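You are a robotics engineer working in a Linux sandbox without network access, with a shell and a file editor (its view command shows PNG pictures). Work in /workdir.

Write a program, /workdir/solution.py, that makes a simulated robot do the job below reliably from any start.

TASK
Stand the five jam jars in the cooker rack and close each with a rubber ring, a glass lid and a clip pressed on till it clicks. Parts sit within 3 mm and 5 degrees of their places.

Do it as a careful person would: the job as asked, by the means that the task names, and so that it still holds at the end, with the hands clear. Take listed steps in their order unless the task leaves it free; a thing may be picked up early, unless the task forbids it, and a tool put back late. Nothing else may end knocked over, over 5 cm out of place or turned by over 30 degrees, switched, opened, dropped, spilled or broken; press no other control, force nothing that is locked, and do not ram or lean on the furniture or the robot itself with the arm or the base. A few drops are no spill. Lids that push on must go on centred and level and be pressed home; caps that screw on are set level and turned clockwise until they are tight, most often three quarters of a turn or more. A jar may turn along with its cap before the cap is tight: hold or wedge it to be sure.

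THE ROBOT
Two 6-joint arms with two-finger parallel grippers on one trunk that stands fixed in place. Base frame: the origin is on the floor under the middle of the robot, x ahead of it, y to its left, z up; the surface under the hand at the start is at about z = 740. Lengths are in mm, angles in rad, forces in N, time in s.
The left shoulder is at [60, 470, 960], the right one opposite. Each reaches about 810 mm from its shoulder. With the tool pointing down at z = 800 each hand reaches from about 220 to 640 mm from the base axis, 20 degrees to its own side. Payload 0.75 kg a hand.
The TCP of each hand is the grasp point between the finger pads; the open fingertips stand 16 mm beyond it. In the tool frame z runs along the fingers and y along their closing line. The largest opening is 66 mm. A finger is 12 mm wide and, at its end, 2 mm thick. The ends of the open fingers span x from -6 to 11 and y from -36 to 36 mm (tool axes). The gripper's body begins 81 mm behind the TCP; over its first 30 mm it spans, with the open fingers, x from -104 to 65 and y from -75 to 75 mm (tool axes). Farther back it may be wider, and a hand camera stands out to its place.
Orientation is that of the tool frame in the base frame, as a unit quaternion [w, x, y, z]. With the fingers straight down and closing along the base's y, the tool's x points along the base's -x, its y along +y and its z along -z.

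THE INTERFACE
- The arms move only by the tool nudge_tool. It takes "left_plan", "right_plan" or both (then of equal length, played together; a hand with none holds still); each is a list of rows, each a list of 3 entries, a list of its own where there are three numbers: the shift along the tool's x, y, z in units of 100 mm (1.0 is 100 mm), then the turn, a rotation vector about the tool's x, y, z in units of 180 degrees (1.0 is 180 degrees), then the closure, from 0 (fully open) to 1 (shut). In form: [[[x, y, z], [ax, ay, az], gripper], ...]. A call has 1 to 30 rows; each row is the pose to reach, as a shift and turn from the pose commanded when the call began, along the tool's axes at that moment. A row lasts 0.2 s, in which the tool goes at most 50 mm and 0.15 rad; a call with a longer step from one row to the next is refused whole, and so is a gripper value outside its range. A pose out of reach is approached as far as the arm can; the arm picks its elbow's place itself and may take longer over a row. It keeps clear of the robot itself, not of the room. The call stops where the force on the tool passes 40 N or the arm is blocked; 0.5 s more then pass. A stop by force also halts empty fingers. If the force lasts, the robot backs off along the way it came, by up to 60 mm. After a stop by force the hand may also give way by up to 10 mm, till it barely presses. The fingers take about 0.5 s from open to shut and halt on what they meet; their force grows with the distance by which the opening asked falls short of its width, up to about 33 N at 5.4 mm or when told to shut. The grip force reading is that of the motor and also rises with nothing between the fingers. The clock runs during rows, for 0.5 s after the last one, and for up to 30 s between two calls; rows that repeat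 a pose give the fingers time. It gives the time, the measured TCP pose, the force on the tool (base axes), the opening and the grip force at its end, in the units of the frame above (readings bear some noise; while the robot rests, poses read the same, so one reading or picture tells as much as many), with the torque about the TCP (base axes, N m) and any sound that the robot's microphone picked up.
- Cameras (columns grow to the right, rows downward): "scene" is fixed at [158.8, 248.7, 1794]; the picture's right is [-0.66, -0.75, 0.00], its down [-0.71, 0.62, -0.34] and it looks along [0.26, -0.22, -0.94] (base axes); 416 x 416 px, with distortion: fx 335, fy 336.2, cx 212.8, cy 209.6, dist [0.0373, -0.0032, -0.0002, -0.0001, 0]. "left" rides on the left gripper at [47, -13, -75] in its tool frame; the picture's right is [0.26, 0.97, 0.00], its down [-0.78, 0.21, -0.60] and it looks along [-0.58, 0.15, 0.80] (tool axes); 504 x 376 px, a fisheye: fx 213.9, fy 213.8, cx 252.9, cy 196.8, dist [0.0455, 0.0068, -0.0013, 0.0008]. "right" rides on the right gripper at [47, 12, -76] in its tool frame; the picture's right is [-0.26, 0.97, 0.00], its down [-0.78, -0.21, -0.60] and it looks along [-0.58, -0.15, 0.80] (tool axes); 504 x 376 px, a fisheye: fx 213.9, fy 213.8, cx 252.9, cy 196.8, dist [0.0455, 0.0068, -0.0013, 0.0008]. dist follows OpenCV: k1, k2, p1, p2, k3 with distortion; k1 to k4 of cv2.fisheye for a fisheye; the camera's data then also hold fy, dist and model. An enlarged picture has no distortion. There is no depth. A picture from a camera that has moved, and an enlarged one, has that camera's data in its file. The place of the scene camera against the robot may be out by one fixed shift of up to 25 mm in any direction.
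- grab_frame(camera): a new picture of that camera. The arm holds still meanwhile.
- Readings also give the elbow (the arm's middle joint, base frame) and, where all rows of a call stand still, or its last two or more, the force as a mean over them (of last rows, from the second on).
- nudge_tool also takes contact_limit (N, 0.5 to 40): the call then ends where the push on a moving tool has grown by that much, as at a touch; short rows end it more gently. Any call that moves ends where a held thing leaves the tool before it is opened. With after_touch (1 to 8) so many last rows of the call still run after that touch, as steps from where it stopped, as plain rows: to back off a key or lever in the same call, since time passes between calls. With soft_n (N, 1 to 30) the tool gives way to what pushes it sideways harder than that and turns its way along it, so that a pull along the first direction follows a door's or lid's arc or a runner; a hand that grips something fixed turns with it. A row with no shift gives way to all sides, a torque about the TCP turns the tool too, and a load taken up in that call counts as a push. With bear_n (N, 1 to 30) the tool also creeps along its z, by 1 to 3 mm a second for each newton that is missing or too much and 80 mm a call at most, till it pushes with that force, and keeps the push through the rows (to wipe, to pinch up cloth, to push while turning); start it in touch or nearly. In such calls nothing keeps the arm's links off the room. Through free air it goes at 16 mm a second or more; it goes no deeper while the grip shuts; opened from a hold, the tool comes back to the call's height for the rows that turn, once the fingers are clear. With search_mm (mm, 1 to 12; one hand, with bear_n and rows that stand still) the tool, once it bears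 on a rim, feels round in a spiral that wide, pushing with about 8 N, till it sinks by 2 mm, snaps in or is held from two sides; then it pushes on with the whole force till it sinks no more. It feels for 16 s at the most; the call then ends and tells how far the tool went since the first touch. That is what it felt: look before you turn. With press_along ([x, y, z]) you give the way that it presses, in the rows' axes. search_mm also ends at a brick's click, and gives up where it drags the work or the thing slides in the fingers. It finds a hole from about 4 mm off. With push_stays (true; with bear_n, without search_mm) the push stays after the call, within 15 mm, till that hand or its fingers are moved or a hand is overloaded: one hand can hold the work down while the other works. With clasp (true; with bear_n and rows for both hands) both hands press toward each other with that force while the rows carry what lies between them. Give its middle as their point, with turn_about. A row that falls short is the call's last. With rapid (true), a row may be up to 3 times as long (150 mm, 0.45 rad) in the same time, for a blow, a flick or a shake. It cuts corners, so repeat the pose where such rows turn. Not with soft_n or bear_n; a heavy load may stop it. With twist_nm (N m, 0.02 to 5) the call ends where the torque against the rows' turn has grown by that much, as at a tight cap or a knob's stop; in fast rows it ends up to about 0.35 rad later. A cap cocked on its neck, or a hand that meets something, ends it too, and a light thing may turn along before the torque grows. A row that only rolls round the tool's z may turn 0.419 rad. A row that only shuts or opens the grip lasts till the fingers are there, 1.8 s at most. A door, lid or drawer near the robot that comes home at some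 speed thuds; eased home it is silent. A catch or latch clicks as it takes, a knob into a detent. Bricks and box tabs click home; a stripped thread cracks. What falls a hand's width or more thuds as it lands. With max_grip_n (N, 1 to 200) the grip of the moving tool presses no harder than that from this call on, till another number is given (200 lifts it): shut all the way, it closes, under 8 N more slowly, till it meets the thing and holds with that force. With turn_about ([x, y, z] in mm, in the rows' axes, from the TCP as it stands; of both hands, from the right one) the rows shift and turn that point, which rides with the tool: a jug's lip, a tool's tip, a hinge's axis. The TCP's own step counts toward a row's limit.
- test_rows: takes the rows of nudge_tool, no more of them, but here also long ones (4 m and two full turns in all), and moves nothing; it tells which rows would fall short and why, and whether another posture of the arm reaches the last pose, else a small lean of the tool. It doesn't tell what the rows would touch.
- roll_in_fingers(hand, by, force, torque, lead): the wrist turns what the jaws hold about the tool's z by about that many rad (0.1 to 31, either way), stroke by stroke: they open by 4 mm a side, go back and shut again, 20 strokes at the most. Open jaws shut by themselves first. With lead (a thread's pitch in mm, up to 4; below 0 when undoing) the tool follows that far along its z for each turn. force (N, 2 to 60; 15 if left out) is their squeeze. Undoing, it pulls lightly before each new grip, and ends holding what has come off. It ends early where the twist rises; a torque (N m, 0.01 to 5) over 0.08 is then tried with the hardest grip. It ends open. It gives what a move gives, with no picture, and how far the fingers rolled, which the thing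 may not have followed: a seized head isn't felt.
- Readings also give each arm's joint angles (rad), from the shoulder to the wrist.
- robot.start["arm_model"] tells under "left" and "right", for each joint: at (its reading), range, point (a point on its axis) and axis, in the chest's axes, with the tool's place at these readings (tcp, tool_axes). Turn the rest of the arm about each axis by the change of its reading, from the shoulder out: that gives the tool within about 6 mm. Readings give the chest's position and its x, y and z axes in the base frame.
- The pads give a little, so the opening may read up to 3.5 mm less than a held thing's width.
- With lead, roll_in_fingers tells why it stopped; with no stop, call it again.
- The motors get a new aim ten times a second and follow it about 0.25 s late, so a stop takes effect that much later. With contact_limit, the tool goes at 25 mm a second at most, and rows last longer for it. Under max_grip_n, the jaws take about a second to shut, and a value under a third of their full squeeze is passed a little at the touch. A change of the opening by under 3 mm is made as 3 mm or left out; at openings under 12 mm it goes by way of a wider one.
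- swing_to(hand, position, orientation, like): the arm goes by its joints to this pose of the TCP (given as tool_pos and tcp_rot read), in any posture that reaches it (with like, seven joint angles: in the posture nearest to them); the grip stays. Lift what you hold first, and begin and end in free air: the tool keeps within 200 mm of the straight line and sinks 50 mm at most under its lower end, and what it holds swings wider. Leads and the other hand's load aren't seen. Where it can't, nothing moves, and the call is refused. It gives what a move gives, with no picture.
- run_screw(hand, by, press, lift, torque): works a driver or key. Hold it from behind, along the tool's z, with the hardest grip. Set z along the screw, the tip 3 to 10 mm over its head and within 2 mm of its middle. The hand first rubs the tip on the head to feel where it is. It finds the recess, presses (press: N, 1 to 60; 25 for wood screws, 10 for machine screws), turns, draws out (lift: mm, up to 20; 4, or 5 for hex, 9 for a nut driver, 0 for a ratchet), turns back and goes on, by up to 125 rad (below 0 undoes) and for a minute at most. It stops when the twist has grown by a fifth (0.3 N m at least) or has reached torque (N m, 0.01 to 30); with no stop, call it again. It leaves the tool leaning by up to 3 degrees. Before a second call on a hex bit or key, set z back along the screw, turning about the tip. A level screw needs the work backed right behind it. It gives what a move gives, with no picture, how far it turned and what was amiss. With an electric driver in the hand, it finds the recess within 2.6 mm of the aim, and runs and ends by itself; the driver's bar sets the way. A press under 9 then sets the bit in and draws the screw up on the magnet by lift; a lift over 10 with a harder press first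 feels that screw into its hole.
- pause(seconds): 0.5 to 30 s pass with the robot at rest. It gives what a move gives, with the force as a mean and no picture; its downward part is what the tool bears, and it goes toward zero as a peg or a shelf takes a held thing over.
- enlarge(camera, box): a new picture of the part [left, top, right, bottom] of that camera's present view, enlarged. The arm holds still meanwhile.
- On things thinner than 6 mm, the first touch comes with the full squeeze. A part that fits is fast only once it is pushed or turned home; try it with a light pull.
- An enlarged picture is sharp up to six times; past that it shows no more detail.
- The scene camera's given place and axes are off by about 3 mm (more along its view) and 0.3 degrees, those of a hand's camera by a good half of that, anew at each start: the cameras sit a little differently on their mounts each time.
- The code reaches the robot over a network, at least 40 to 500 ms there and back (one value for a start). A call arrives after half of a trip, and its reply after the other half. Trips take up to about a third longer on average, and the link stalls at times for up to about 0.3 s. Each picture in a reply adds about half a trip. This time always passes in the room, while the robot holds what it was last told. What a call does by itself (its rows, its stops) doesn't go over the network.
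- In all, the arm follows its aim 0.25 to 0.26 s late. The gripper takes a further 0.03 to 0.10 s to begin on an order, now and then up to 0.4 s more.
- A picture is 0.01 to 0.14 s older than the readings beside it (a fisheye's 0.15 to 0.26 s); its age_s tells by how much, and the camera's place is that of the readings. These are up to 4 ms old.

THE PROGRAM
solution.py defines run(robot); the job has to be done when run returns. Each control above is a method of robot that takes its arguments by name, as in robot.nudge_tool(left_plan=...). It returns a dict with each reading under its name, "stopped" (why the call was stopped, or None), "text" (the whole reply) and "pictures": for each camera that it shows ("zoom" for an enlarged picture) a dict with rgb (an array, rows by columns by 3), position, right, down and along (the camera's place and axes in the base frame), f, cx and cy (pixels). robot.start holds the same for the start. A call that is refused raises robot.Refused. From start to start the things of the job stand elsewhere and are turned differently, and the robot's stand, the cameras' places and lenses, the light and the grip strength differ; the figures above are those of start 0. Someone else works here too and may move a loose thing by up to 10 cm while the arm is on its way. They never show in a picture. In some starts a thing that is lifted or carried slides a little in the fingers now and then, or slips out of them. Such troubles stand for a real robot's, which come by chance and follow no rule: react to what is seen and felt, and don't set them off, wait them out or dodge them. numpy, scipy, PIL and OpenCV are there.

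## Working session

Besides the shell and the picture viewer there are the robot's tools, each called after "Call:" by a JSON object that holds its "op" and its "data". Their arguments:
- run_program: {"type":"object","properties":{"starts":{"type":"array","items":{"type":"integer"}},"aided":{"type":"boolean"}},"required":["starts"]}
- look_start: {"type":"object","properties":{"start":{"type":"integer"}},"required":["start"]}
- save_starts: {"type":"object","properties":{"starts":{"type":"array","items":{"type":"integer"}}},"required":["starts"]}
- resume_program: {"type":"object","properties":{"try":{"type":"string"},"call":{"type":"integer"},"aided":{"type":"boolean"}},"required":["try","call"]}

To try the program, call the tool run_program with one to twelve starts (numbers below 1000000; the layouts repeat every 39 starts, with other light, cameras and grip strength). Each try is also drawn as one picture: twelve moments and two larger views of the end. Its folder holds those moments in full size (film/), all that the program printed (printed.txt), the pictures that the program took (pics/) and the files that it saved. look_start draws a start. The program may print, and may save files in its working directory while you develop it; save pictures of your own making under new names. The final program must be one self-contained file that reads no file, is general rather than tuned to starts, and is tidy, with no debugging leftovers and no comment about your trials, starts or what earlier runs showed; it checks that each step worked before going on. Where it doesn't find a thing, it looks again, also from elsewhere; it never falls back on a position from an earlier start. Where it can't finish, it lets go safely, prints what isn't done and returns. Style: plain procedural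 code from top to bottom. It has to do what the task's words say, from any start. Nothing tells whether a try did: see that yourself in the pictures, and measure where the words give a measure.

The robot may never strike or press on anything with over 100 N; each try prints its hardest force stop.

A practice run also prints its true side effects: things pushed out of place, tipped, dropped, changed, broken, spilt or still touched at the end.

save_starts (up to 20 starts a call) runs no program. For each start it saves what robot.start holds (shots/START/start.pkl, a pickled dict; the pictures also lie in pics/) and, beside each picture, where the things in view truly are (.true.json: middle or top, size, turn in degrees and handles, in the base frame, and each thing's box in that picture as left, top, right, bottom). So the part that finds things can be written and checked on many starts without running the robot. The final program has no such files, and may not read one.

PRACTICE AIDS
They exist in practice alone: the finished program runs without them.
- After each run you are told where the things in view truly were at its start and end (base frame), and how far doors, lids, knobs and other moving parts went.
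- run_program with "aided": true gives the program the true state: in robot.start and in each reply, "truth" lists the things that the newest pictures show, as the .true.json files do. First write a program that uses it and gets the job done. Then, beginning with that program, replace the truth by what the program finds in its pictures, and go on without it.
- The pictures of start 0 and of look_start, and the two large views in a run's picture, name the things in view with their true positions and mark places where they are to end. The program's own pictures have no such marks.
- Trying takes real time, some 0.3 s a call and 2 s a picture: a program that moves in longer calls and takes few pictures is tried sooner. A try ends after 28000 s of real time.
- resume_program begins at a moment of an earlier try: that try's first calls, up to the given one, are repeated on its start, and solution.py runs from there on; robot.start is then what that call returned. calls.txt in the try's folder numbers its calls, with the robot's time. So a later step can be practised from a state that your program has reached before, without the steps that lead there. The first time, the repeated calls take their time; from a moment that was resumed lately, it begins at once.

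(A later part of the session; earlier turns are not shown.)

```bash
cd /workdir && cat src/d_world.py src/e_plan.py
```

```text
# ---------------------------------------------------------------- what lies where

KINDS = ("jar", "ring", "lid", "clip")
SEAT = {"socket": PLATE, "jar": PLATE, "ring": PLATE + FLANGE, "lid": PLATE + FLANGE + 2, "clip": PLATE + FLANGE + 13.4}
STACK_TOP = (SOCKET_TOP, PLATE + 66, PLATE + 66, PLATE + 73, PLATE + 76)
ARCH_TOP = PLATE + 87
RING_STAND = TABLE + 20.0
OVERHEAD = 895.0
CELL = 5.0
CELLS = plan_grid(np.array([550.0, 100.0, TABLE]), 800, CELL)
MAP = {"bare": np.zeros(CELLS.shape[:2], bool), "height": np.zeros(CELLS.shape[:2]), "room": np.zeros(CELLS.shape[:2]), "stands": []}
PARTS = []
STACKS = []


def cell_of(points):
    return tuple(np.moveaxis(np.clip(np.round((points - CELLS[0, 0])[..., :2] / CELL).astype(int), 0, len(CELLS) - 1), -1, 0))


def map_large_things():
    """Give a height to what hides much of the table: the rings' board is low, the card behind the rack rises steeply."""
    solid = cv2.morphologyEx(np.uint8(~MAP["bare"]), cv2.MORPH_OPEN, cv2.getStructuringElement(cv2.MORPH_ELLIPSE, (15, 15)))
    labels, board = cv2.connectedComponents(solid)[1], np.zeros(solid.shape, bool)
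    MAP["stands"] = [part["pose"][0] for part in PARTS if part["pose"][0][2] > TABLE + 10]
    for place in MAP["stands"]:
        board |= (solid > 0) & (labels == labels[cell_of(place)]) & (apart(CELLS, place) < 120)
    ahead = CELLS - RACK["centre"]
    card = (solid > 0) & ~board & (ahead[..., 0] > 125) & (abs(ahead[..., 1]) < 380)
    rise = np.minimum(3 * CELL * cv2.distanceTransform(solid, cv2.DIST_L2, 5), 260)
    MAP["height"] = np.maximum(cv2.dilate(card * (TABLE + rise), np.ones((5, 5))), board * (TABLE + 10))
    MAP["room"] = CELL * cv2.distanceTransform(1 - solid, cv2.DIST_L2, 5)


def middle_of(part):
    return placed(part["pose"], MIDDLE[part["kind"]])


def remember(kind, pose, quality, seated=False, misfits=0):
    """Note a part, how surely it was seen, whether it sits in its place, and how often it would not go on."""
    PARTS.append(dict(kind=kind, pose=pose, quality=quality, seated=seated, misfits=misfits))


def forget(part):
    PARTS[:] = [other for other in PARTS if other is not part]


def parts_at(stack):
    return [part for part in PARTS if apart(part["pose"][0], stack["place"]) < 35]


def rack_cylinders(done):
    """Upright cylinders round the rack's handles and its stacks with so many parts each, as rows of x, y, radius and top."""
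    rows = [(*place[:2], 15, PLATE + 35) for place in on_rack(HANDLES)]
    rows += [(*stack["place"][:2], 29.5, STACK_TOP[count]) for stack, count in zip(STACKS, done)]
    return rows + [(*stack["place"][:2], 18, ARCH_TOP) for stack, count in zip(STACKS, done) if count == len(KINDS)]


def obstacles(without=None):
    """Cylinders round all that stands on the rack and the table, without those at a given place."""
    rows = rack_cylinders([stack["done"] for stack in STACKS]) + [(*place[:2], 27, RING_STAND + 3) for place in MAP["stands"]]
    for part in PARTS:
        points = placed(part["pose"], outline_of(part["kind"], 12)[0])
        rows.append((*middle_of(part)[:2], apart(points, middle_of(part)).max(), points[:, 2].max()))
    return np.array([row for row in np.array(rows) if without is None or apart(row, without) > 10])


def ground_under(points):
    return np.maximum(MAP["height"][cell_of(points)], np.where(apart(points, RACK["centre"]) < PLATE_RADIUS + 3, PLATE, TABLE))


def hand_points(gap):
    """Points on the fingers and on the gripper's body, in the tool frame."""
    rail = [(x, y, -81) for x in (-25, 25) for y in np.linspace(-75, 75, 7)]
    camera = [(x, y, z) for x, z in ((45, -75), (65, -75), (65, -111), (55, -150)) for y in (-38, -13, 13, 38)]
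    block = [(x, y, z) for x, z in ((-55, -81), (-80, -81), (-104, -81), (-104, -111), (-55, -150)) for y in (-30, 0, 30)]
    return np.vstack([finger_points(gap), rail, camera, block])


def clearance(poses, points, cylinders):
    """For each of many tool poses, the least distance of the tool's points from the things on the table."""
    world = poses[0][:, None] + points @ undone(poses[1])
    ground = ground_under(world)
    least = world[..., 2] - ground + 25 * ((ground < RING_STAND) & (world[..., 2] > ground - 3))
    for cylinder in cylinders[apart(cylinders[:, None], poses[0]).min(1) < 220]:
        least = np.minimum(least, np.maximum(apart(world, cylinder) - cylinder[2], world[..., 2] - cylinder[3]))
    return least.min(1)


def overhead(hand, pose):
    """The pose lifted over all that stands on the table, and drawn in a little where the arm is stretched."""
    rise = np.maximum(OVERHEAD - pose[0][..., 2:], 0)
    outward = (pose[0] - HAND * pose[1][..., 2] - shoulder(hand)) * [1, 1, 0]
    reach = np.linalg.norm(outward, axis=-1, keepdims=True)
    return pose[0] + rise * (UP - np.clip((reach - 540) / 300, 0, 0.15) * outward / reach), pose[1]


def travel(robot, hand, goal, like=None):
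    """Rise, swing over everything and come down to a pose; False if the move was stopped."""
    arm = ARM[hand]
    if true_pose(hand)[0][2] < OVERHEAD - 15 and not follow(robot, hand, [overhead(hand, true_pose(hand))], 20):
        return False
    end = joints_to_reach(hand, overhead(hand, goal), joints_to_reach(hand, goal) if like is None else like)
    points = np.vstack([hand_points(66), arm["load"]])
    for rise in np.arange(0, 0.65, 0.1):
        middle = (arm["q"] + end) / 2 + rise * np.array([0, -1, 0.5, 0, 0, 0])
        path = np.vstack([np.linspace(arm["q"], middle, 12), np.linspace(middle, end, 12)])
        room = clearance(tool_at(hand, path.T, arm["faults"]), points, obstacles())
        if room.min() > min(40, room[0] - 3, room[-1] - 3):
            break
    if (rise > 0 and not swing(robot, hand, middle)) or not swing(robot, hand, end):
        return False
    return goal[0][2] > OVERHEAD or follow(robot, hand, [goal], 20)


def park(robot, hand):
    pose = np.array([260.0, -560.0 * SIDE[hand], 1010.0]), aim(-0.3 * SIDE[hand], 0.1)
    for _ in range(2):
        if not ARM[hand]["parked"]:
            ARM[hand]["parked"] = travel(robot, hand, pose) if STACKS else swing(robot, hand, joints_to_reach(hand, pose))
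    return ARM[hand]["parked"]


def make_way_for(robot, hand):
    return park(robot, "left" if hand == "right" else "right")


def look_over(robot, centre, swivel=0.0, aside=0.0):
    """A picture of a patch of the table from high above, or from a little aside; None where neither hand gets one."""
    for hand in sorted(SIDE, key=lambda hand: apart(centre, shoulder(hand))):
        pose = vantage(hand, centre + aside, 330, swivel, lean=0.15 if centre[0] < 700 else 0.5, high=0.5)
        if pose is not None and pose[0][2] > OVERHEAD - 15 and make_way_for(robot, hand) and travel(robot, hand, pose):
            return look(robot, hand, circle(centre + 10 * UP, 145))
    return None


def note_parts(view, centre):
    """Add the loose parts that a picture shows; of two sightings at one place the better one counts."""
    for kind, height in (("jar", TABLE), ("lid", TABLE), ("clip", TABLE), ("ring", RING_STAND), ("ring", TABLE)):
        for quality, pose in spot(view, kind, at_height(centre, height), 170, 6):
            if kind == "ring":
                pose = tab_turned(view, pose) or pose
            rivals = [other for other in PARTS if apart(middle_of(other), middle_of(dict(kind=kind, pose=pose))) < 45]
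            if (quality > (0.7 if kind == "clip" else 0.6) and apart(pose[0], RACK["centre"]) > PLATE_RADIUS + 15
                    and all(quality > other["quality"] for other in rivals)):
                for rival in rivals:
                    forget(rival)
                remember(kind, pose, quality)


def note_stray_ring(robot, view, centre):
    """Where a picture shows a ring that is not known, look at it from two more sides and note how it lies."""
    known = [part["pose"] for part in PARTS if part["kind"] == "ring"]
    known += [(at_height(stack["place"], SEAT["ring"]), rot_z(stack["tab"])) for stack in STACKS if stack["done"] > 1]
    rough, cover = ring_by_colour([view], at_height(centre, TABLE + 45), 160, known)
    say("stray", cover, rough and rough[0])  #dev
    if cover > 0.3 and MAP["height"][cell_of(rough[0])] < TABLE + 60:
        views = [look_over(robot, at_height(rough[0], TABLE), aside=60 * flat(angle)) for angle in (1.2, -1.2)]
        pose = locate_ring([*filter(None, views), view], (rough[0], np.eye(3)), known)
        if pose is not None:
            remember("ring", pose, 1.5)


def sight(robot, hand, kind, near):
    """The pose of a part from an enlarged picture, or None if it is not about where it should be."""
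    points = [circle(placed(near, MIDDLE[kind]) + side * HEIGHT[kind] / 2 * UP, 52) for side in (-1, 1)]
    return locate(look(robot, hand, np.vstack(points), 2), kind, near)


def note_upset_part(robot, view, centre, kind):
    """Enlarge what looks like a jar or a clip and belongs to nothing known, and note how it lies."""
    for place in blobs(view, kind, centre, 170)[:6]:
        known = [middle_of(part) for part in PARTS] + [at_height(stack["place"], PLATE + 30) for stack in STACKS if stack["done"]]
        on_table = MAP["height"][cell_of(place)] < TABLE + 60 and (kind == "jar" or apart(place, RACK["centre"]) > PLATE_RADIUS + 12)
        if missing(kind) > 0 and on_table and all(apart(place, other) > 38 for other in known):
            pose = sight(robot, view["hand"], kind, (at_height(place, TABLE), np.eye(3)))
            if pose is not None and all(apart(placed(pose, MIDDLE[kind]), other) > 38 for other in known):
                remember(kind, pose, 1.5)


def missing(kind):
    """How many parts of a kind are neither in the rack nor seen."""
    return sum(stack["done"] <= KINDS.index(kind) for stack in STACKS) - sum(part["kind"] == kind for part in PARTS)


def patches(shift=0.0):
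    """Middles of overlapping patches that cover the table, in an order that keeps the way short."""
    return [np.array([x + shift, y + shift, TABLE]) for k, y in enumerate(range(630, -451, -180)) for x in (330, 520, 710)[::1 - k % 2 * 2]]


def survey(robot, centres, swivel=0.0, wanted=()):
    """Look over these patches, or only till no part of the wanted kinds is missing."""
    for centre in centres:
        if wanted and all(missing(kind) <= 0 for kind in wanted):
            break
        view = look_over(robot, centre, swivel)
        if view is not None:
            MAP["bare"] |= is_table(sample(log_colours(view, 1.5), project(view, CELLS))) & (apart(CELLS, centre) < 260)
            for kind in UPSETS:
                if kind in wanted:
                    note_upset_part(robot, view, centre, kind)
            if "ring" in wanted and missing("ring") > 0:
                note_stray_ring(robot, view, centre)
            note_parts(view, centre)
            if wanted:
                drop_false_parts()


def drop_false_parts():
    """Forget what lies on the card, and the weakest sightings where there are too many."""
    PARTS[:] = sorted((part for part in PARTS if part["quality"] > 1 or MAP["height"][cell_of(part["pose"][0])] < TABLE + 20), key=lambda part: part["quality"])
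    for part in PARTS[:]:
        if missing(part["kind"]) < 0:
            forget(part)


def follow_rack(view):
    """Shift the rack and its stacks to where a picture from above shows its holes, if that is elsewhere."""
    match = match_holes(view, RACK["centre"], 150, RACK["yaw"] + np.radians(np.arange(-36, 36, 4)))
    if match is None:
        return
    holes, seen = match[0] - match[0].mean(0), match[1] - match[1].mean(0)
    yaw = np.arctan2(np.cross(holes, seen)[:, 2].sum(), (holes * seen).sum())
    centre = (match[1] - match[0] @ rot_z(yaw).T).mean(0)
    say("rack seen", centre - RACK["centre"], np.degrees(wrap(yaw - RACK["yaw"])))  #dev
    if apart(centre, RACK["centre"]) + 76 * abs(wrap(yaw - RACK["yaw"])) > 3:
        for stack in STACKS:
            stack.update(place=centre + rot_z(yaw - RACK["yaw"]) @ (stack["place"] - RACK["centre"]), tab=stack["tab"] + yaw - RACK["yaw"])
        RACK.update(centre=centre, yaw=yaw)




# ---------------------------------------------------------------- choosing a hand, a hold and a way

YAWS = np.radians(np.arange(0, 360, 15))
SUMS = (np.arange(24)[:, None] + np.arange(24)) % 24
LEANS = ((8, 0.3), (20, 0.0), (32, 0.2), (43, 0.6), (53, 1.5))
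FINGERTIP = np.array([[-1.35, 0, 16], [9, 0, 16]])
HOVER = 45.0
RELAY_COST = 3.0
ASTRIDE = np.array([7.0, 0, 0]), rot_y(-np.pi / 2)
TIPPED = {kind: [(height * UP, rot_y(side * angle)) for side in (-1, 1)] for kind, height, angle in (("lid", 42, 2.0), ("clip", 14, 0.9))}
TAB_HOLD = 26.4
ONE_TURN = np.where(YAWS == 0, 0, np.inf)


def tips_at(point, axes):
    """The tool pose with these axes whose fingertips stand on both sides of a point and reach down to its height."""
    place = point - axes @ [3.85 - 4.1 * np.clip(axes[2, 0] / 0.48, -1, 1), 0, 16]
    return place + (point[2] - placed((place, axes), FINGERTIP)[:, 2].min()) * UP, axes


def new_hold(pose, gap, widths, cost, pinch=None):
    """A tool pose in a part's frame, the opening before and on the part, the cost by turn about the part, and any point pinched."""
    return dict(pose=pose, gap=gap, widths=widths, cost=cost + 0 * YAWS, pinch=pinch)


def by_the_tab(azimuth, lean, depth, cost):
    """A hold on the edges of a ring's tab, at its root, where it is widest; the inner corners reach this far below it."""
    axes = aim(azimuth, np.radians(lean))
    corner, higher = finger_points(0)[[0, 4] if azimuth else [2, 6]] @ axes.T
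    overhang = max(0, (corner[0] - higher[0]) / (higher[2] - corner[2])) * (depth + 2)
    return new_hold((np.array([TAB_HOLD + overhang, 0, -depth]) - corner, axes), 32, (8, 15.5), cost + ONE_TURN)


def pinches(point, wall, widths, cost):
    """Holds on a wall that runs this way through a point; they serve to move a part, not to fit it."""
    return [new_hold(tips_at(point, aim(azimuth, np.radians(lean))), 17, widths, cost + extra, point)
            for azimuth in (wall, wall + np.pi) for lean, extra in LEANS + ((48, 1.0), (60, 2.0), (67, 2.5))]


def holds_of(kind):
    """Glass is taken across from any side. A ring stays round only when held by its tab. A clip is fitted by its legs."""
    if kind == "ring":
        holds = [by_the_tab(np.pi, lean, min(2.7, 8 - 10.35 * np.sin(np.radians(lean))), cost) for lean, cost in LEANS]
        holds += [by_the_tab(np.pi, lean, 2, 2.0) for lean in (0, -12)]
        holds += [by_the_tab(0.0, lean, 2, 2.0 + cost) for lean, cost in LEANS]
        return holds + pinches(np.array([24.6, 0, -2]), np.pi / 2, (0.5, 10), np.where(np.cos(YAWS) < 0.8, 2.0, np.inf))
    if kind == "clip":
        axes = aim(0.0, np.radians(-40))
        holds = [new_hold((np.array([-6.0, 0, 6]) - axes @ FINGERTIP.mean(0), axes), 66, (58, 64), ONE_TURN)]
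        for a, b in ((CLIP_LINE[k], CLIP_LINE[k + 1]) for k in (2, 4, 5, 6, 8)):
            holds += pinches(at_height((a + b) / 2, 7), heading(b - a), (0.5, 4), 0.3 + ONE_TURN)
        return holds
    return [new_hold(tips_at((48 if kind == "jar" else 2) * UP, aim(0.0, np.radians(lean))), 66, (52, 58), cost) for lean, cost in LEANS]


HOLDS = {kind: holds_of(kind) for kind in KINDS}


def tool_for(frames, hold):
    """The tool's pose on a part in this frame, or in each of many; on a part that leans, a pinch stays upright and goes deeper."""
    if hold["pinch"] is not None:
        axes, deeper = rot_z(heading(frames[1][..., 0])), np.minimum(10 * apart(frames[1][..., 2], 0 * UP), 3)
        frames = frames[0] + (frames[1] - axes) @ hold["pinch"] - deeper[..., None] * UP, axes
    return composed(frames, hold["pose"])


def reach_cost(hand, poses):
    """How awkward it is for the arm to come down to each pose; infinite where it cannot."""
    q = joints_to_reach(hand, poses, rounds=2)
    margin = joint_margin(hand, q)
    for higher in (raised(poses, HOVER), overhead(hand, poses)) if margin.max() > 0 else ():
        there = joints_to_reach(hand, higher, q, rounds=2)
        margin = np.where((joint_margin(hand, there) > 0) & (abs(there - q)[[3, 5]].max(0) < 0.9), margin, -1)
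    return np.where(margin > 0, 4.4 * np.exp(-margin / 0.08) + 0.3 * q[3] ** 2 + 0.03 * q[5] ** 2, np.inf)


def strain(holds, frames, cylinders):
    """Costs by hand, hold and frame of having the tool at a part that lies in each of these frames; grazing something is a last resort."""
    poses = [tool_for(frames, hold) for hold in holds]
    room = np.array([clearance(pose, hand_points(hold["gap"]), cylinders) - 2 for pose, hold in zip(poses, holds)])
    poses = tuple(np.concatenate(part) for part in zip(*poses))
    reach = np.array([reach_cost(hand, poses).reshape(room.shape) for hand in SIDE])
    if any(hold["gap"] < 66 for hold in holds):
        reach += 2.0 * (clearance(raised(poses, HOVER), finger_points(66), cylinders).reshape(room.shape) < 3)
    return reach + np.select([room > 0, room > -5], [4 * np.exp(-abs(room) / 5), 14 - 3 * room], np.inf)


def hover_over(pose):
    """The lowest of a few heights over a pose at which the fingers can be wide open."""
    heights = HOVER + np.arange(0, 80, 15)
    room = clearance((pose[0] + np.outer(heights, UP), pose[1]), finger_points(66), obstacles())
    return heights[np.argmax(np.r_[room[:-1], np.inf] > 3)]


def turned_round(pose, turns=YAWS):
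    axes = pose[1] @ rot_z(turns)
    return pose[0] + 0 * axes[..., 0], axes


def seat_of(kind, stack):
    """The frames, by yaw, that a part may have on a stack."""
    return composed(turned_round((at_height(stack["place"], SEAT[kind]), np.eye(3))), ASTRIDE if kind == "clip" else LEVEL)


def tab_cost(angle):
    """The cost of a clip whose legs stand square to this angle from a ring's tab."""
    gap = np.degrees(np.arcsin(abs(np.cos(angle))))
    return np.where(gap < 32, np.inf, 0.5 * (gap < 48))


def seat_costs(kind, stack, holds):
    """Costs by hand, hold, the hold's turn about the part, and yaw of putting a part on a stack."""
    cylinders, fitting = obstacles(stack["place"]), [hold for hold in holds if hold["pinch"] is None]
    costs = np.full((2, len(holds), 24, 24), np.inf)
    costs[:, :len(fitting)] = strain(fitting, seat_of(kind, stack), cylinders)[..., SUMS]
    if kind == "clip":
        costs += tab_cost(YAWS - stack["tab"])
    if kind == "ring":
        for_clip = strain(HOLDS["clip"][:1], seat_of("clip", stack), cylinders)[:, 0, SUMS] + tab_cost(YAWS)[:, None]
        for_clip = np.minimum(for_clip.min(1), 8).sum(0)
        costs += for_clip - for_clip.min()
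    return costs


def pick_costs(part, cylinders):
    """Costs by hand, hold and turn of taking a part."""
    holds = HOLDS[part["kind"]]
    return strain(holds, turned_round(part["pose"]), cylinders) + [hold["cost"] for hold in holds]


def free_spots():
    """Places on the bare table near the robot, well clear of everything."""
    spots, cylinders = CELLS[::4, ::4][MAP["room"][::4, ::4] > 44], np.vstack([obstacles(), (*RACK["centre"][:2], PLATE_RADIUS, PLATE)])
    spots = spots[((apart(spots[:, None], cylinders) - cylinders[:, 2]).min(1) > 46) & (spots[:, 0] < 520) & (abs(spots[:, 1]) < 420)]
    chosen = []
    for place in sorted(spots, key=lambda place: abs(place[1]) + 0.5 * abs(place[0] - 330)):
        if all(apart(place, other) > 25 + 2 * len(chosen) for other in chosen):
            chosen.append(place)
    return chosen


def cheapest(parts, picks, ends, tries=0):
    """The cheapest move of one of the parts to one of the ends, each given as (costs, frames, stack); varied after many tries."""
    totals = np.array(picks)[:, None] + np.array([costs.min(-1) for costs, _, _ in ends])
    totals += np.random.default_rng(tries).uniform(0, max(0, tries - 3), (len(parts), 1) + totals.shape[2:4] + (1,))
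    p, e, h, f, o = np.unravel_index(totals.argmin(), totals.shape)
    (costs, frames, stack), kind = ends[e], parts[p]["kind"]
    y = costs[h, f, o].argmin()
    return dict(cost=totals.min(), part=parts[p], kind=kind, hand=list(SIDE)[h], hold=HOLDS[kind][f], turn=YAWS[o],
                stack=stack, end=(frames[0][y], frames[1][y]))


def plan_move(parts, stack, directly=True):
    """The next move that brings one of the parts to a stack: directly, or to a place from where that goes well.

    Such a place is a free spot on the table or, for a ring, another open jar.
    """
    kind = parts[0]["kind"]
    holds = HOLDS[kind]
    picks = [pick_costs(part, obstacles(middle_of(part))) for part in parts]
    seat = seat_costs(kind, stack, holds)
    ends = [(seat if directly else seat + np.inf, seat_of(kind, stack), stack)]
    onward = (seat.min(-1) + [hold["cost"] for hold in holds])[..., None]
    if max(onward.min(), np.min(picks)) < np.inf and cheapest(parts, picks, ends)["cost"] > RELAY_COST + np.min(picks) + onward.min():
        frames = [turned_round((place, np.eye(3))) for place in free_spots()]
        relays = [(strain(holds, at, obstacles())[..., SUMS], at, None) for at in frames]
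        for jar in STACKS if kind == "ring" else ():
            if jar["done"] == 1 and jar is not stack and not parts_at(jar):
                relays.append((seat_costs(kind, jar, holds), seat_of(kind, jar), jar))
        for costs, frames, jar in relays:
            worth = np.minimum((costs + onward).min((0, 1, 2)), onward.min() + 12)
            ends.append((costs + worth + RELAY_COST, frames, jar))
    move = cheapest(parts, picks, ends, stack["tries"])
    return move if move["cost"] < np.inf else None


def upset_holds(kind, upset):
    """Holds on a part that lies the wrong way: glass is taken across its rim, a clip anyhow by its arch or a leg, whichever is up."""
    azimuths, gap, widths = np.radians([0, 180]), 66, (52, 58)
    points = [placed(upset, 57 * UP) - 9 * UP if kind == "jar" else 2 * UP]
    if kind == "clip":
        azimuths, gap, widths = np.radians(np.r_[30:151:30, 210:331:30]), 32, (0.5, 22)
        points = [31 * UP] if upset[1][2, 0] > 0 else [np.array([0, y, 24]) for y in (-29.4, 29.4)]
    return [new_hold(composed(inverted(upset), tips_at(point, aim(azimuth, lean))), gap, widths, 0.0)
            for point in points for azimuth in azimuths for lean in np.radians(np.arange(-50, 61, 10))]


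def plan_righting(part):
    """The move that rights a part on a free spot: a jar is stood up; a clip or a lid is tipped past its edge and let go.

    A jar that the arm cannot stand up at once is laid there, turned so that it can.
    """
    kind, turns = part["kind"], YAWS if part["kind"] == "lid" else YAWS[:1]
    upset = max(UPSETS.get(kind, [LEVEL]), key=lambda upset: upset[1][2] @ part["pose"][1][2])
    holds, ends = upset_holds(kind, upset), []
    picks = strain(holds, turned_round(part["pose"], turns), obstacles(middle_of(part)))
    for place in free_spots():
        for righted in [composed(tipped, upset) for tipped in TIPPED[kind]] if kind in TIPPED else [LEVEL]:
            frames = composed(turned_round((place, np.eye(3))), righted)
            ends.append((strain(holds, frames, obstacles()), frames))
        if kind == "jar":
            frames = composed(turned_round((place, np.eye(3))), upset)
            costs = strain(holds, frames, obstacles())
            ends.append((costs + (costs + ends[-1][0].min(2, keepdims=True)).min((0, 1)) + RELAY_COST, frames))
    totals = np.array([picks[..., None] + costs[:, :, None] for costs, _ in ends])
    if not np.isfinite(totals).any():
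        return None
    e, h, f, o, y = np.unravel_index(totals.argmin(), totals.shape)
    return dict(cost=totals.min(), part=part, kind=kind, hand=list(SIDE)[h], hold=holds[f], turn=turns[o], stack=None,
                end=turned_round((ends[e][1][0][y], ends[e][1][1][y]), -turns[o]))


def in_the_racks_lee(part):
    """Whether a part will be much harder to take once the rack is full."""
    empty, full = (np.array(rack_cylinders([count] * len(STACKS))) for count in (0, len(KINDS)))
    return pick_costs(part, full).min() > pick_costs(part, empty).min() + RELAY_COST
```

```bash
cd /workdir && cat src/f_job.py src/dev.py; cat exp/full.py exp/e8.py; cat t53.py t14.py
```

```text
# ---------------------------------------------------------------- taking and putting

UNDER = {"jar": "socket", "ring": "jar", "lid": "ring", "clip": "lid"}
ENTRY = {"jar": 19, "ring": 20, "lid": 8, "clip": 29}
STIFFNESS = np.array([330, 330, 330, 100, 140, 40])
PADS = FINGERTIP.mean(0) - 4 * UP, np.eye(3)
SLIDES = [np.array([x, 0, z, 0, pitch, 0]) for x in (0, -4, 4) for z in (0, 5) for pitch in (0, -0.25, 0.25)]
TAB_TAPER = 0.4
TAB_GAP = 12.6 + TAB_TAPER * (27.1 - TAB_HOLD)


def lowest_tip(pose):
    return placed(pose, FINGERTIP)[:, 2].min()


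def angle_between(a, b):
    return np.linalg.norm(turn_vector(a[1] @ b[1].T))


def in_hand(view, move, held):
    """A held part's pose in the tool frame as the picture shows it, or None; it may have slid or swung between the pads.

    The fingers hide most of a ring, but their opening tells where on its tapered tab they are; it levels itself on the jar.
    """
    kind, hand = move["kind"], move["hand"]
    if kind == "ring":
        held = composed(held, (np.array([(ARM[hand]["gap"] - move["grip"]) / TAB_TAPER, 0, 0]), np.eye(3)))
        move["grip"] = ARM[hand]["gap"]
    tool, between, fits = tool_of(view, hand), composed(inverted(PADS), held), []
    points, along = solid_outline(kind, placed(inverted(composed(tool, held)), view["place"]))
    outline, pads = (placed(between, points), along @ between[1].T), composed(tool, PADS)
    for slide in SLIDES[:1] if kind == "ring" else SLIDES:
        spread = [2, 1.5, 0.5, 0.02, 0.02, 0.04] if kind == "ring" else [2.5, 2, 2.5, 0.02, 0.12 if fits else 0.03, 0.04]
        pose, quality = fit_outline(view, outline, moved(pads, slide), spread)
        fits.append((quality - 0.008 * np.linalg.norm(pose[0] - pads[0]) - 0.1 * angle_between(pose, pads) - 0.04 * bool(fits), pose))
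    score, pose = max(fits, key=lambda fit: fit[0])
    note(view, "held" if pose is fits[0][1] else "HELD WIDE", kind, composed(pose, between), score, composed(tool, held))  #dev
    if score < 0.3:
        return held if kind == "ring" else None
    return composed(inverted(tool), composed(pose, between))


def is_gripping(move):
    low, high = move["hold"]["widths"]
    return low < ARM[move["hand"]]["gap"] < high


def rise(robot, hand, height):
    return true_pose(hand)[0][2] > OVERHEAD - 30 or follow(robot, hand, [raised(true_pose(hand), height)], 8)


def let_go(robot, move):
    """Open the fingers, lift them clear and open them all the way."""
    hand = move["hand"]
    set_gap(robot, hand, move["hold"]["gap"])
    ARM[hand]["load"] = np.zeros((0, 3))
    rise(robot, hand, hover_over(true_pose(hand)))
    if move["hold"]["gap"] < 66:
        set_gap(robot, hand, 66)


def take(robot, move):
    """Shut the fingers on a part; gives its pose in the tool frame, or None with the hand open and clear."""
    hand, kind, part, hold = move["hand"], move["kind"], move["part"], move["hold"]
    planned = tool_for(turned_round(part["pose"], move["turn"]), hold)
    if not (make_way_for(robot, hand) and travel(robot, hand, raised(planned, hover_over(planned)), joints_to_reach(hand, planned))):
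        return None
    pose = sight(robot, hand, kind, part["pose"])
    if pose is None:
        forget(part)
        return None
    part.update(pose=pose, quality=2.0, seated=False)
    goal = tool_for(turned_round(pose, move["turn"]), hold)
    if apart(goal[0], planned[0]) > 10 or angle_between(goal, planned) > 0.25:
        return None
    if hold["gap"] < 66:
        set_gap(robot, hand, hold["gap"])
    entry = np.clip(pose[0][2] + min(HEIGHT[kind], FLANGE) + 3 - lowest_tip(goal), 7, 22)
    if lower(robot, hand, goal, entry, FINGERTIP.mean(0)):
        if apart(true_pose(hand)[0], goal[0]) > 2.5:
            follow(robot, hand, [goal], 4, touching=True)
        set_gap(robot, hand, 0)
        move["grip"] = TAB_GAP - TAB_TAPER * (placed(true_pose(hand), PADS[0]) - placed(goal, PADS[0])) @ pose[1][:, 0]
        forget(part)
        say("grip", kind, ARM[hand]["gap"], "miss", true_pose(hand)[0] - goal[0], "F", ARM[hand]["force"], move["grip"])  #dev
        if is_gripping(move):
            return composed(inverted(true_pose(hand)), pose)
    say("NOT GRIPPED", true_pose(hand)[0] - goal[0], "F", ARM[hand]["force"])  #dev
    let_go(robot, move)
    return None


def has_snapped():
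    return any("snap" in sound or "click" in sound for sound in HEARD)


def press(robot, hand, point):
    """Push straight down through a point of the tool, harder and harder till something snaps; then ease off."""
    arm = ARM[hand]
    heights = composed(tool_at(hand, arm["q"][:, None] + 1e-4 * np.eye(6, 7), arm["faults"]), (point, np.eye(3)))[0][:, 2]
    torques = (heights[6] - heights[:6]) / 0.1
    start = joints_for(hand, arm["sent"], arm["q"])
    p0 = true_pose(hand)  #dev
    for force in range(6, 48, 4):
        if has_snapped() or send(robot, hand, [tool_at(hand, start + force * torques / STIFFNESS)] * 3)["stopped"]:
            break
        if has_snapped() or force > 40: say("press", force, "F", arm["force"], "moved", placed(true_pose(hand), point) - placed(p0, point), np.degrees(angle_between(p0, true_pose(hand))), HEARD)  #dev
    rest = tool_at(hand, arm["q"] + lag_for(hand, arm["q"], 0))
    send(robot, hand, [blend(arm["sent"], rest, part) for part in (0.35, 0.7, 1, 1)])
    return has_snapped()


def come_over(robot, move, goal, height):
    """Carry the held part to this height over a pose of the tool; False if it is no longer in the fingers as it was taken."""
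    hand = move["hand"]
    return is_gripping(move) and travel(robot, hand, raised(goal, height), joints_to_reach(hand, goal)) and is_gripping(move)


def fit_on(robot, move, held):
    """Bring a held part down on its stack, and press a clip home; gives the part's pose there, or None."""
    hand, kind, stack, end = move["hand"], move["kind"], move["stack"], move["end"]
    below = at_height(stack["place"], SEAT[UNDER[kind]]), np.eye(3)
    for _ in range(3):
        if not come_over(robot, move, composed(end, inverted(held)), ENTRY[kind] + 27):
            return None
        points = placed(composed(true_pose(hand), held), outline_of(kind)[0])
        view = look(robot, hand, np.vstack([points, placed(below, outline_of(UNDER[kind])[0])]), 20)
        held, before = in_hand(view, move, held), held
        seen, quality = fit_outline(view, outline_of(UNDER[kind]), below, [4, 4, 1.5 * (kind in ("lid", "clip")), 0, 0, 0])
        note(view, "under", UNDER[kind], seen, quality, below)  #dev
        if held is None or quality < 0.3:
            return None
        if angle_between(held, before) > 0.1:
            costs = seat_costs(kind, stack, [dict(move["hold"], pose=inverted(held))])[list(SIDE).index(hand), 0, 0]
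            if costs.min() == np.inf:
                return None
            end = tuple(part[costs.argmin()] for part in seat_of(kind, stack))
            continue
        there = end[0] + seen[0] - below[0], end[1]
        goal = raised(composed(there, inverted(held)), 1.5 if kind == "ring" else -1.0)
        point = placed(held, [-15, 0, 7] if kind == "clip" else 0 * UP)
        HEARD.clear()
        down = lower(robot, hand, goal, ENTRY[kind], point)
        say("down", down, "miss", placed(true_pose(hand), point) - placed(goal, point), "F", ARM[hand]["force"], ARM[hand]["gap"])  #dev
        if down and (kind != "clip" or press(robot, hand, point)):
            return there
        move["part"]["misfits"] += 1
        rise(robot, hand, 32)
    return None


def set_down(robot, move, goal):
    """Lower a held part to where it can rest; one that has slid down or hangs in a pinch gets there earlier."""
    hand = move["hand"]
    if not travel(robot, hand, raised(goal, HOVER), joints_to_reach(hand, goal)):
        return False
    lower(robot, hand, goal, 12, FINGERTIP.mean(0))
    return ARM[hand]["gap"] > 0.4 and (move["hold"]["pinch"] is not None or true_pose(hand)[0][2] < goal[0][2] + 20)


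def clip_in_place(robot, hand, end):
    """Whether a picture shows a clip astride the lid as planned."""
    view = look(robot, hand, placed(end, outline_of("clip")[0]), 35)
    pose, quality = fit_part(view, "clip", end, [3, 3, 3, 0.1, 0.1, 0.1])
    note(view, "left", "clip", pose, quality, end)  #dev
    return quality > 0.65 and np.linalg.norm(pose[0] - end[0]) < 6


def is_seated(kind, pose, end):
    return abs(pose[0][2] - end[0][2]) < 2.5 and apart(pose[0], end[0]) < (6 if kind == "jar" else 3.5) and pose[1][2, 2] > np.cos(0.07)


def carry_out(robot, move):
    """Make one move and look at the result; False if it did not work. A part that will not go on is put back."""
    hand, kind, stack = move["hand"], move["kind"], move["stack"]
    TAG[0] = kind  #dev
    say("MOVE", kind, hand, round(np.degrees(np.arcsin(-move["hold"]["pose"][1][2, 0]))), move["hold"]["gap"], move["cost"], move["part"]["pose"][0], "->", move["end"][0], "seat" if stack else "relay")  #dev
    held = take(robot, move)
    if held is None:
        return False
    taken_at, end = true_pose(hand), None
    ARM[hand]["load"] = placed(held, circle(0 * UP, 34, 8))
    rise(robot, hand, 32)
    if stack:
        end = fit_on(robot, move, held)
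    elif is_gripping(move) and set_down(robot, move, tool_for(turned_round(move["end"], move["turn"]), move["hold"])):
        end = move["end"]
    worked = end is not None
    if not worked: say("PUT FAILED", ARM[hand]["gap"])  #dev
    if not worked and ARM[hand]["gap"] > 0.4 and set_down(robot, move, taken_at):
        end = move["part"]["pose"]
    let_go(robot, move)
    if end is None:
        return False
    snapped = worked and kind == "clip" and stack is not None
    if snapped:
        pose = end if clip_in_place(robot, hand, end) else None
    else:
        pose = sight(robot, hand, kind, end)
    if pose is not None:
        seated = snapped or (worked and kind != "clip" and is_seated(kind, pose, end))
        remember(kind, pose, 2.0, seated, move["part"]["misfits"] + (worked and not seated))
    return worked and pose is not None


# ---------------------------------------------------------------- the job

MOST_TRIES = 9


def get_bearings(robot):
    """Find the rack and learn on it how both arms and their fingers differ from their readings."""
    park(robot, "right")
    park(robot, "left")
    first = find_rack(robot)
    if first is None:
        return False
    for hand in sorted(SIDE, key=lambda hand: hand != first):
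        calibrated = calibrate(robot, hand)
        park(robot, hand)
        say("calibrated", hand, len(ARM[hand]["located"]))  #dev
        if not calibrated:
            return False
        ARM[hand]["balance"] = white_balance(ARM[hand]["views"])
        measure_fingers(robot, hand)
    find_handles(ARM["left"]["views"] + ARM["right"]["views"])
    STACKS[:] = [dict(place=place, done=0, tab=0.0, tries=0) for place in on_rack(SOCKETS)]
    return True


def search(robot, kinds, near):
    """Go over the table from new vantages, the nearest first, for as long as a part of these kinds is missing."""
    for shift, swivel in ((80, 0.5), (0, 0.0), (-60, -0.5)):
        survey(robot, sorted(patches(shift), key=lambda centre: apart(centre, near) // 200), swivel, kinds)


def look_again(robot, kind, places, stack=None):
    """After a move has failed: see whether the rack has shifted, what stands on it, and where a lost part lies."""
    TAG[0] = "again"  #dev
    places = [at_height(place, TABLE) for place in places]
    survey(robot, places[:1] + [place for place in places if apart(place, places[0]) > 100], 0.0, [kind])
    view = look_over(robot, RACK["centre"])
    if view is not None:
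        follow_rack(view)
        if kind == "ring" and missing(kind) > 0:
            note_stray_ring(robot, view, RACK["centre"])
        if stack and kind != "clip" and missing(kind) > 0 and not parts_at(stack):
            seat = at_height(stack["place"], SEAT[kind]), np.eye(3)
            pose = locate(view, kind, seat)
            if pose is not None:
                remember(kind, pose, 1.0, is_seated(kind, pose, seat))
    search(robot, [kind], places[-1])


def attempt(robot, move):
    if not carry_out(robot, move):
        look_again(robot, move["kind"], [move["part"]["pose"][0], true_pose(move["hand"])[0]], move["stack"])


def is_wrong_way_up(part):
    """A lid on its back looks much as it should, but will not go on."""
    return part["misfits"] >= 3 if part["kind"] == "lid" else is_upset(part["kind"], part["pose"])


def work_on(robot, stack):
    """Take one step toward the next part of a stack."""
    kind = KINDS[stack["done"]]
    here = [part for part in parts_at(stack) if part["kind"] == kind]
    for part in here:
        if part["seated"]:
            forget(part)
            stack.update(done=stack["done"] + 1, tries=0, place=at_height(part["pose"][0], PLATE) if kind != "clip" else stack["place"])
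            if kind == "ring":
                stack["tab"] = heading(part["pose"][1][:, 0])
            return
    stack["tries"] += 1
    parts = here or [part for part in PARTS if part["kind"] == kind]
    upright = [part for part in parts if not is_wrong_way_up(part)]
    move = next(filter(None, map(plan_righting, filter(is_wrong_way_up, parts))), None) or (plan_move(upright, stack) if upright else None)
    if move is not None:
        return attempt(robot, move)
    say("NO MOVE", kind, [part["pose"][0] for part in parts])  #dev
    stack["tries"] += MOST_TRIES // 2 if parts else MOST_TRIES
    for part in parts:
        forget(part)
    if parts:
        look_again(robot, kind, [part["pose"][0] for part in parts], stack)


def precedence(stack):
    """All jars, then all rings, lids and clips; each time first the stack that the others would be in the way of."""
    return stack["done"], (1, -1, -1, 0)[stack["done"]] * stack["place"][1] - stack["place"][0]


def fill_rack(robot):
    """Clear the rack's surroundings, then build the stacks; one that was given up gets a second round at the end."""
    for part in PARTS[:]:
        move = plan_move([part], STACKS[0], directly=False) if in_the_racks_lee(part) else None
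        if move is not None:
            attempt(robot, move)
    for _ in range(2):
        while unfinished := [stack for stack in STACKS if stack["done"] < len(KINDS) and stack["tries"] < MOST_TRIES]:
            if len({stack["done"] for stack in STACKS}) == 1 and not any(stack["tries"] for stack in STACKS): keep()  #dev
            work_on(robot, min(unfinished, key=precedence))
        for stack in STACKS:
            stack["tries"] = 0


def run(robot):
    set_up_arms(robot)
    if get_bearings(robot):
        TAG[0] = "survey"  #dev
        survey(robot, patches())
        map_large_things()
        drop_false_parts()
        say("missing", [missing(kind) for kind in KINDS], RACK)  #dev
        search(robot, KINDS, RACK["centre"])
        keep()  #dev
        fill_rack(robot)
    else:
        print("Not done: the cooker rack could not be found and measured, so nothing was moved.")
    for hand in SIDE:
        park(robot, hand)
    for stack in STACKS:
        if stack["done"] < len(KINDS):
            print("Not done: the place near x %.0f, y %.0f lacks its %s." % (*stack["place"][:2], ", ".join(KINDS[stack["done"]:])))


# ---- development only
import pickle, sys, time, traceback
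np.set_printoptions(precision=1, suppress=True, linewidth=220)
LOG=[]; OUT=open('out.txt','w'); NCALL=[0]; CAP=[1200]
def say(*a):
    print(f'[{NCALL[0]}]',*[round(float(x),2) if isinstance(x,(float,np.floating)) else x for x in a],file=OUT); OUT.flush()
class Spy:
    def __init__(s,r): s.r=r; s.start=r.start; s.Refused=r.Refused; s.truth=r.start.get('truth')
    def __getattr__(s,n):
        f=getattr(s.r,n)
        def g(**kw):
            if NCALL[0]>CAP[0]: raise RuntimeError('cap')
            rep=f(**kw); NCALL[0]+=1
            if 'left_tool_pos' in rep and n!='enlarge': LOG.append(dict(n=n,call=NCALL[0],hands=[h for h in SIDE if h+'_plan' in kw or kw.get('hand')==h],rep={k:v for k,v in rep.items() if k not in ('pictures','truth','text')}))
            if 'truth' in rep: s.truth=rep['truth']
            if rep.get('stopped'): say('STOP',rep['stopped'][:200])
            for l in rep['text'].split('\n'):
                if any(w in l for w in ('sound','click','thud','heard','short','reach','slid')) and l!='heard: snap': say('TEXT',l[:200])
            return rep
        return g
_send=send
def send(robot,hand,poses,closures=None,**o):
    n=len(LOG); r=_send(robot,hand,poses,closures,**o); LOG[-1]['cmd']=[joints_for(hand,p,ARM[hand]['q']) for p in poses]; LOG[-1]['hand']=hand; LOG[-1]['q']=ARM[hand]['q']; LOG[-1]['tag']=TAG[0]; return r
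def keep(name='state'):
    A={h:dict(a,views=[]) for h,a in ARM.items()}
    pickle.dump((A,RACK,PARTS,STACKS,MAP,NCALL[0]),open(f'{name}_{NCALL[0]}.pkl','wb')); say('kept',name)
def restore(robot,path):
    a,r,p,st,m,n=pickle.load(open(path,'rb')); ARM.update(a); [x.setdefault('balance',np.ones(3)) for x in ARM.values()]; RACK.update(r); NCALL[0]=n; PARTS[:]=p; STACKS[:]=st; MAP.update(m); MAP["stands"]=m.get("stands") or [q["pose"][0] for q in p if q["pose"][0][2]>750 and q["pose"][0][2]<770]; [(q.setdefault('misfits',0),q.setdefault('seated',False)) for q in PARTS]
VIEWS=[]
_look=look
def look(robot,hand,points,margin=8):
    v=_look(robot,hand,points,margin); v['call']=NCALL[0]; v['tag']=TAG[0]; v['mount']=ARM[hand]['mount']; v['gap']=ARM[hand]['gap']; v['rack']=dict(RACK); v['tool']=tool_of(v,hand); VIEWS.append(v); return v
TAG=['']
def truth(robot,name): return [t for t in robot.start['truth'] if t['name']==name]
job=run
def run(robot):
    robot=Spy(robot); t0=time.time()
    try: main(robot)
    except Exception: say(traceback.format_exc()); print('EXC')
    keep('end'); say('real',time.time()-t0,'cpu',time.process_time())
    say('DONE',[s['done'] for s in STACKS]); [v.update(fingers=v['fingers'].astype(np.uint8)) for v in VIEWS]; pickle.dump(VIEWS,open('views.pkl','wb')); pickle.dump(LOG,open('log.pkl','wb'))
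def note(view,what,kind,pose,quality,expected):
    view.setdefault('fits',[]).append((kind,pose)); view.setdefault('notes',[]).append((what,kind,pose,quality,expected)); say(' ',what,kind,round(quality,2),pose[0]-expected[0],'deg',np.degrees(turn_vector(pose[1]@expected[1].T)))
def resume(robot,run):
    import glob
    f=sorted(glob.glob(f'/workdir/runs/{run}/state_*.pkl'),key=lambda f:int(f.split('_')[-1][:-4]))
    for p in f:
        a=pickle.load(open(p,'rb'))[0]
        if all(np.linalg.norm(a[h]['read'][0]-robot.start[h+'_tool_pos'])<4 for h in SIDE): restore(robot,p); return say('resumed',p)
    raise RuntimeError('no state')
main=job
def main(robot):
    resume(robot,'0[12][89]_start*'); drop_false_parts(); STACKS.sort(key=lambda s:-s['place'][0]); [s.setdefault('tab',0.) for s in STACKS]
    for p in PARTS:
        if p['kind']=='ring' and p['pose'][1][0,0]==1: p['pose']=(p['pose'][0],rot_z(np.pi))
    fill_rack(robot); park(robot,'left'); park(robot,'right')
from t14 import *
import time
def draw(v,kind,pose,txt):
    im=v['rgb'].copy(); eye=(v['place']-pose[0])@pose[1]
    o=joined([cone_outline(*c,eye) for c in JAR_CONES]) if kind=='jar' and is_upset(kind,pose) else solid_outline(kind,eye)
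    px=project(v,placed(pose,o[0])); m=px.mean(0); r=int(abs(px-m).max()*1.3)+5
    im=cv2.resize(cv2.getRectSubPix(im,(2*r+1,2*r+1),tuple(m)),(320,320),interpolation=cv2.INTER_CUBIC)
    for q in (px[::2]-m+r+.5)*320/(2*r+1): cv2.circle(im,tuple(np.int32(q.round())),1,(0,0,255),-1)
    return cv2.putText(im,txt,(5,20),0,.6,(255,255,0),2)
if __name__=='__main__':
  ims=[]
  for d,kind,p,calls in (('029_start43','jar',(549,16),(220,355,379,477,1007,1022,1082,262)),('029_start42','clip',None,(927,933,936,939))):
    state('runs/'+d,0); V={v['call']:v for v in balanced_views('runs/'+d)}
    for c in calls:
        v=V[c]; t=time.time()
        if p is None:
            g=plan_grid(np.array([770,500,765.]),100,1); m=(sample(log_colours(v),project(v,g)).mean(2)>5.2); p=np.median(g[m],0)[:2]; print(p)
        pose,q=fit_upset(v,kind,np.array([*p,740.]))
        up=spot(v,kind,np.array([*p,740.]),30,1)
        print(c,round(q,2),placed(pose,MIDDLE[kind]).round(1),pose[1][:,2].round(2),pose[1][2,0].round(2),round(time.time()-t,1),[round(q,2) for q,_ in up]); ims.append(draw(v,kind,pose,'%d %.2f'%(c,q)))
  sheet(ims,'a',4)
import pickle,sys,glob
from sol import *
from lib0 import *
from t12 import plan_picture
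def state(d,k=0):
    a,r,p,st,m,n=pickle.load(open(sorted(glob.glob(d+'/state_*.pkl')+glob.glob(d+'/end_*.pkl'),key=lambda f:int(f.split('_')[-1][:-4]))[k],'rb')); ARM.update(a); RACK.update(r); PARTS[:]=p; STACKS[:]=st; MAP.update(m); MAP["stands"]=m.get("stands") or [q["pose"][0] for q in p if q["pose"][0][2]>750 and q["pose"][0][2]<770]; [(q.setdefault('misfits',0),q.setdefault('seated',False)) for q in PARTS]; return n
if __name__=='__main__':
  ims=[]
  for d in sys.argv[1:]:
    d='runs/'+d; state(d); ims.append(plan_picture([v for v in pickle.load(open(d+'/views.pkl','rb')) if v['tag']=='survey']))
    print(d,[(p['kind'],p['pose'][0].round(),round(p['quality'],2)) for p in PARTS if p['quality']<.75])
  sheet(ims,'a',2)
def balanced_views(d):
    V=pickle.load(open(d+'/views.pkl','rb'))
    for h in SIDE:
        if 'balance' in ARM[h]: continue
        cal=[seen_from(v,h,s) for v in V if v['hand']==h and v['tag']=='' for q,s in ARM[h]['located'] if np.allclose(q,v['q'])]
        g=white_balance(cal)
        for v in V:
            if v['hand']==h: v['rgb']=np.uint8(np.minimum(v['rgb']*g,255))
    return V
```

```bash
cd /workdir && cat ed.py; grep -n "flip" src_old4/*.py; sed -n '/^def plan_flip/,/^def in_the/p' src_old4/e_plan.py; cat st.sh; cat t45.py; cat runs/029_start43/printed.txt | tail -30; ls runs/029_start43
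```

```text
def sub(f,a,b):
    f='/workdir/src/'+f+'.py'; s=open(f).read(); assert s.count(a)==1,(f,a,s.count(a)); open(f,'w').write(s.replace(a,b))
def between(f,a,b,new):
    f='/workdir/src/'+f+'.py'; s=open(f).read(); i=s.index(a); j=s.index(b,i) if b else len(s); open(f,'w').write(s[:i]+new+s[j:])
src_old4/e_plan.py:178:def plan_flip(part):
src_old4/f_job.py:281:    move = plan_flip(upturned[0]) if upturned else plan_move(parts, stack) if parts else None
def plan_flip(part):
    """The move that rights a lid lying on its back: it is swung well past its edge and let go close over a free spot."""
    hold = new_hold(tips_at(2 * UP, aim(0.0, np.radians(-40))), 66, (52, 58), 0.0)
    frames = [(place + 42 * UP, rot_z(YAWS) @ rot_y(np.radians(-115))) for place in free_spots()]
    picks = strain([hold], turned_round(part["pose"]), obstacles(middle_of(part)))[:, 0]
    ends = np.array([strain([hold], at, obstacles())[:, 0] for at in frames]).reshape(-1, 2, 24)
    totals = picks[:, :, None] + ends[:, :, None]
    if not np.isfinite(totals).any():
        return None
    e, h, o, y = np.unravel_index(totals.argmin(), totals.shape)
    return dict(cost=totals.min(), part=part, kind="lid", hand=list(SIDE)[h], hold=hold, turn=YAWS[o], stack=None,
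                end=turned_round((frames[e][0], frames[e][1][y]), -YAWS[o]))


def in_the_racks_lee(part):
#!/bin/bash
# anomalies of a run
for d in runs/$1_start*; do echo "== $d"; grep -E "FAILED|NOT GRIP|STOP|TEXT|NO MOVE|WIDE|down False|stray|REFUSED|Error|DONE" $d/out.txt | cut -c1-${2:-130} | grep -v "TEXT.*out of reach" | head -${3:-40}; done
# planner only: whole job with perfect execution, with the rack shifted and turned
import sys,time
from sol import *
from t14 import state
np.set_printoptions(precision=0,suppress=True,linewidth=200)
for d in sys.argv[2:]:
    state('runs/'+d); rng=np.random.default_rng(int(sys.argv[1])); t=time.time()
    if int(sys.argv[1]):
        RACK['centre']=RACK['centre']+np.r_[rng.uniform(-10,25),rng.uniform(-25,25),0]; RACK['yaw']+=rng.uniform(-.35,.35)
        for s,p in zip(STACKS,on_rack(SOCKETS)): s['place']=p
    out=[]
    def do(m):
        forget(m['part']); end=m['end'] if m['kind']=='clip' or m['kind']=='ring' else (m['end'][0],np.eye(3)); out.append(f"{m['kind'][0]}{'' if m['stack'] else '~'}{m['cost']:.0f}"); return end
    for part in PARTS[:]:
        m=plan_move([part],STACKS[0],directly=False) if in_the_racks_lee(part) else None
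        if m: remember(m['kind'],do(m),2)
    while un:=[s for s in STACKS if s['done']<4 and s['tries']<9]:
        s=min(un,key=precedence); kind=KINDS[s['done']]; here=[p for p in parts_at(s) if p['kind']==kind]
        if here:
            forget(here[0]); s.update(done=s['done']+1,tries=0)
            if kind=='ring': s['tab']=heading(here[0]['pose'][1][:,0])
            continue
        s['tries']+=1; m=plan_move([p for p in PARTS if p['kind']==kind],s)
        if m is None: out.append('NOMOVE'); s['tries']=9
        else: remember(kind,do(m),2)
    print(d,RACK['centre'][:2],[s['done'] for s in STACKS],' '.join(out),round(time.time()-t),flush=True)
Not done: the place near x 354, y 4 lacks its jar, ring, lid, clip.
calls.txt
end_1123.pkl
film
film.png
log.pkl
out.txt
pics
printed.txt
solution.py
state_138.pkl
views.pkl
```

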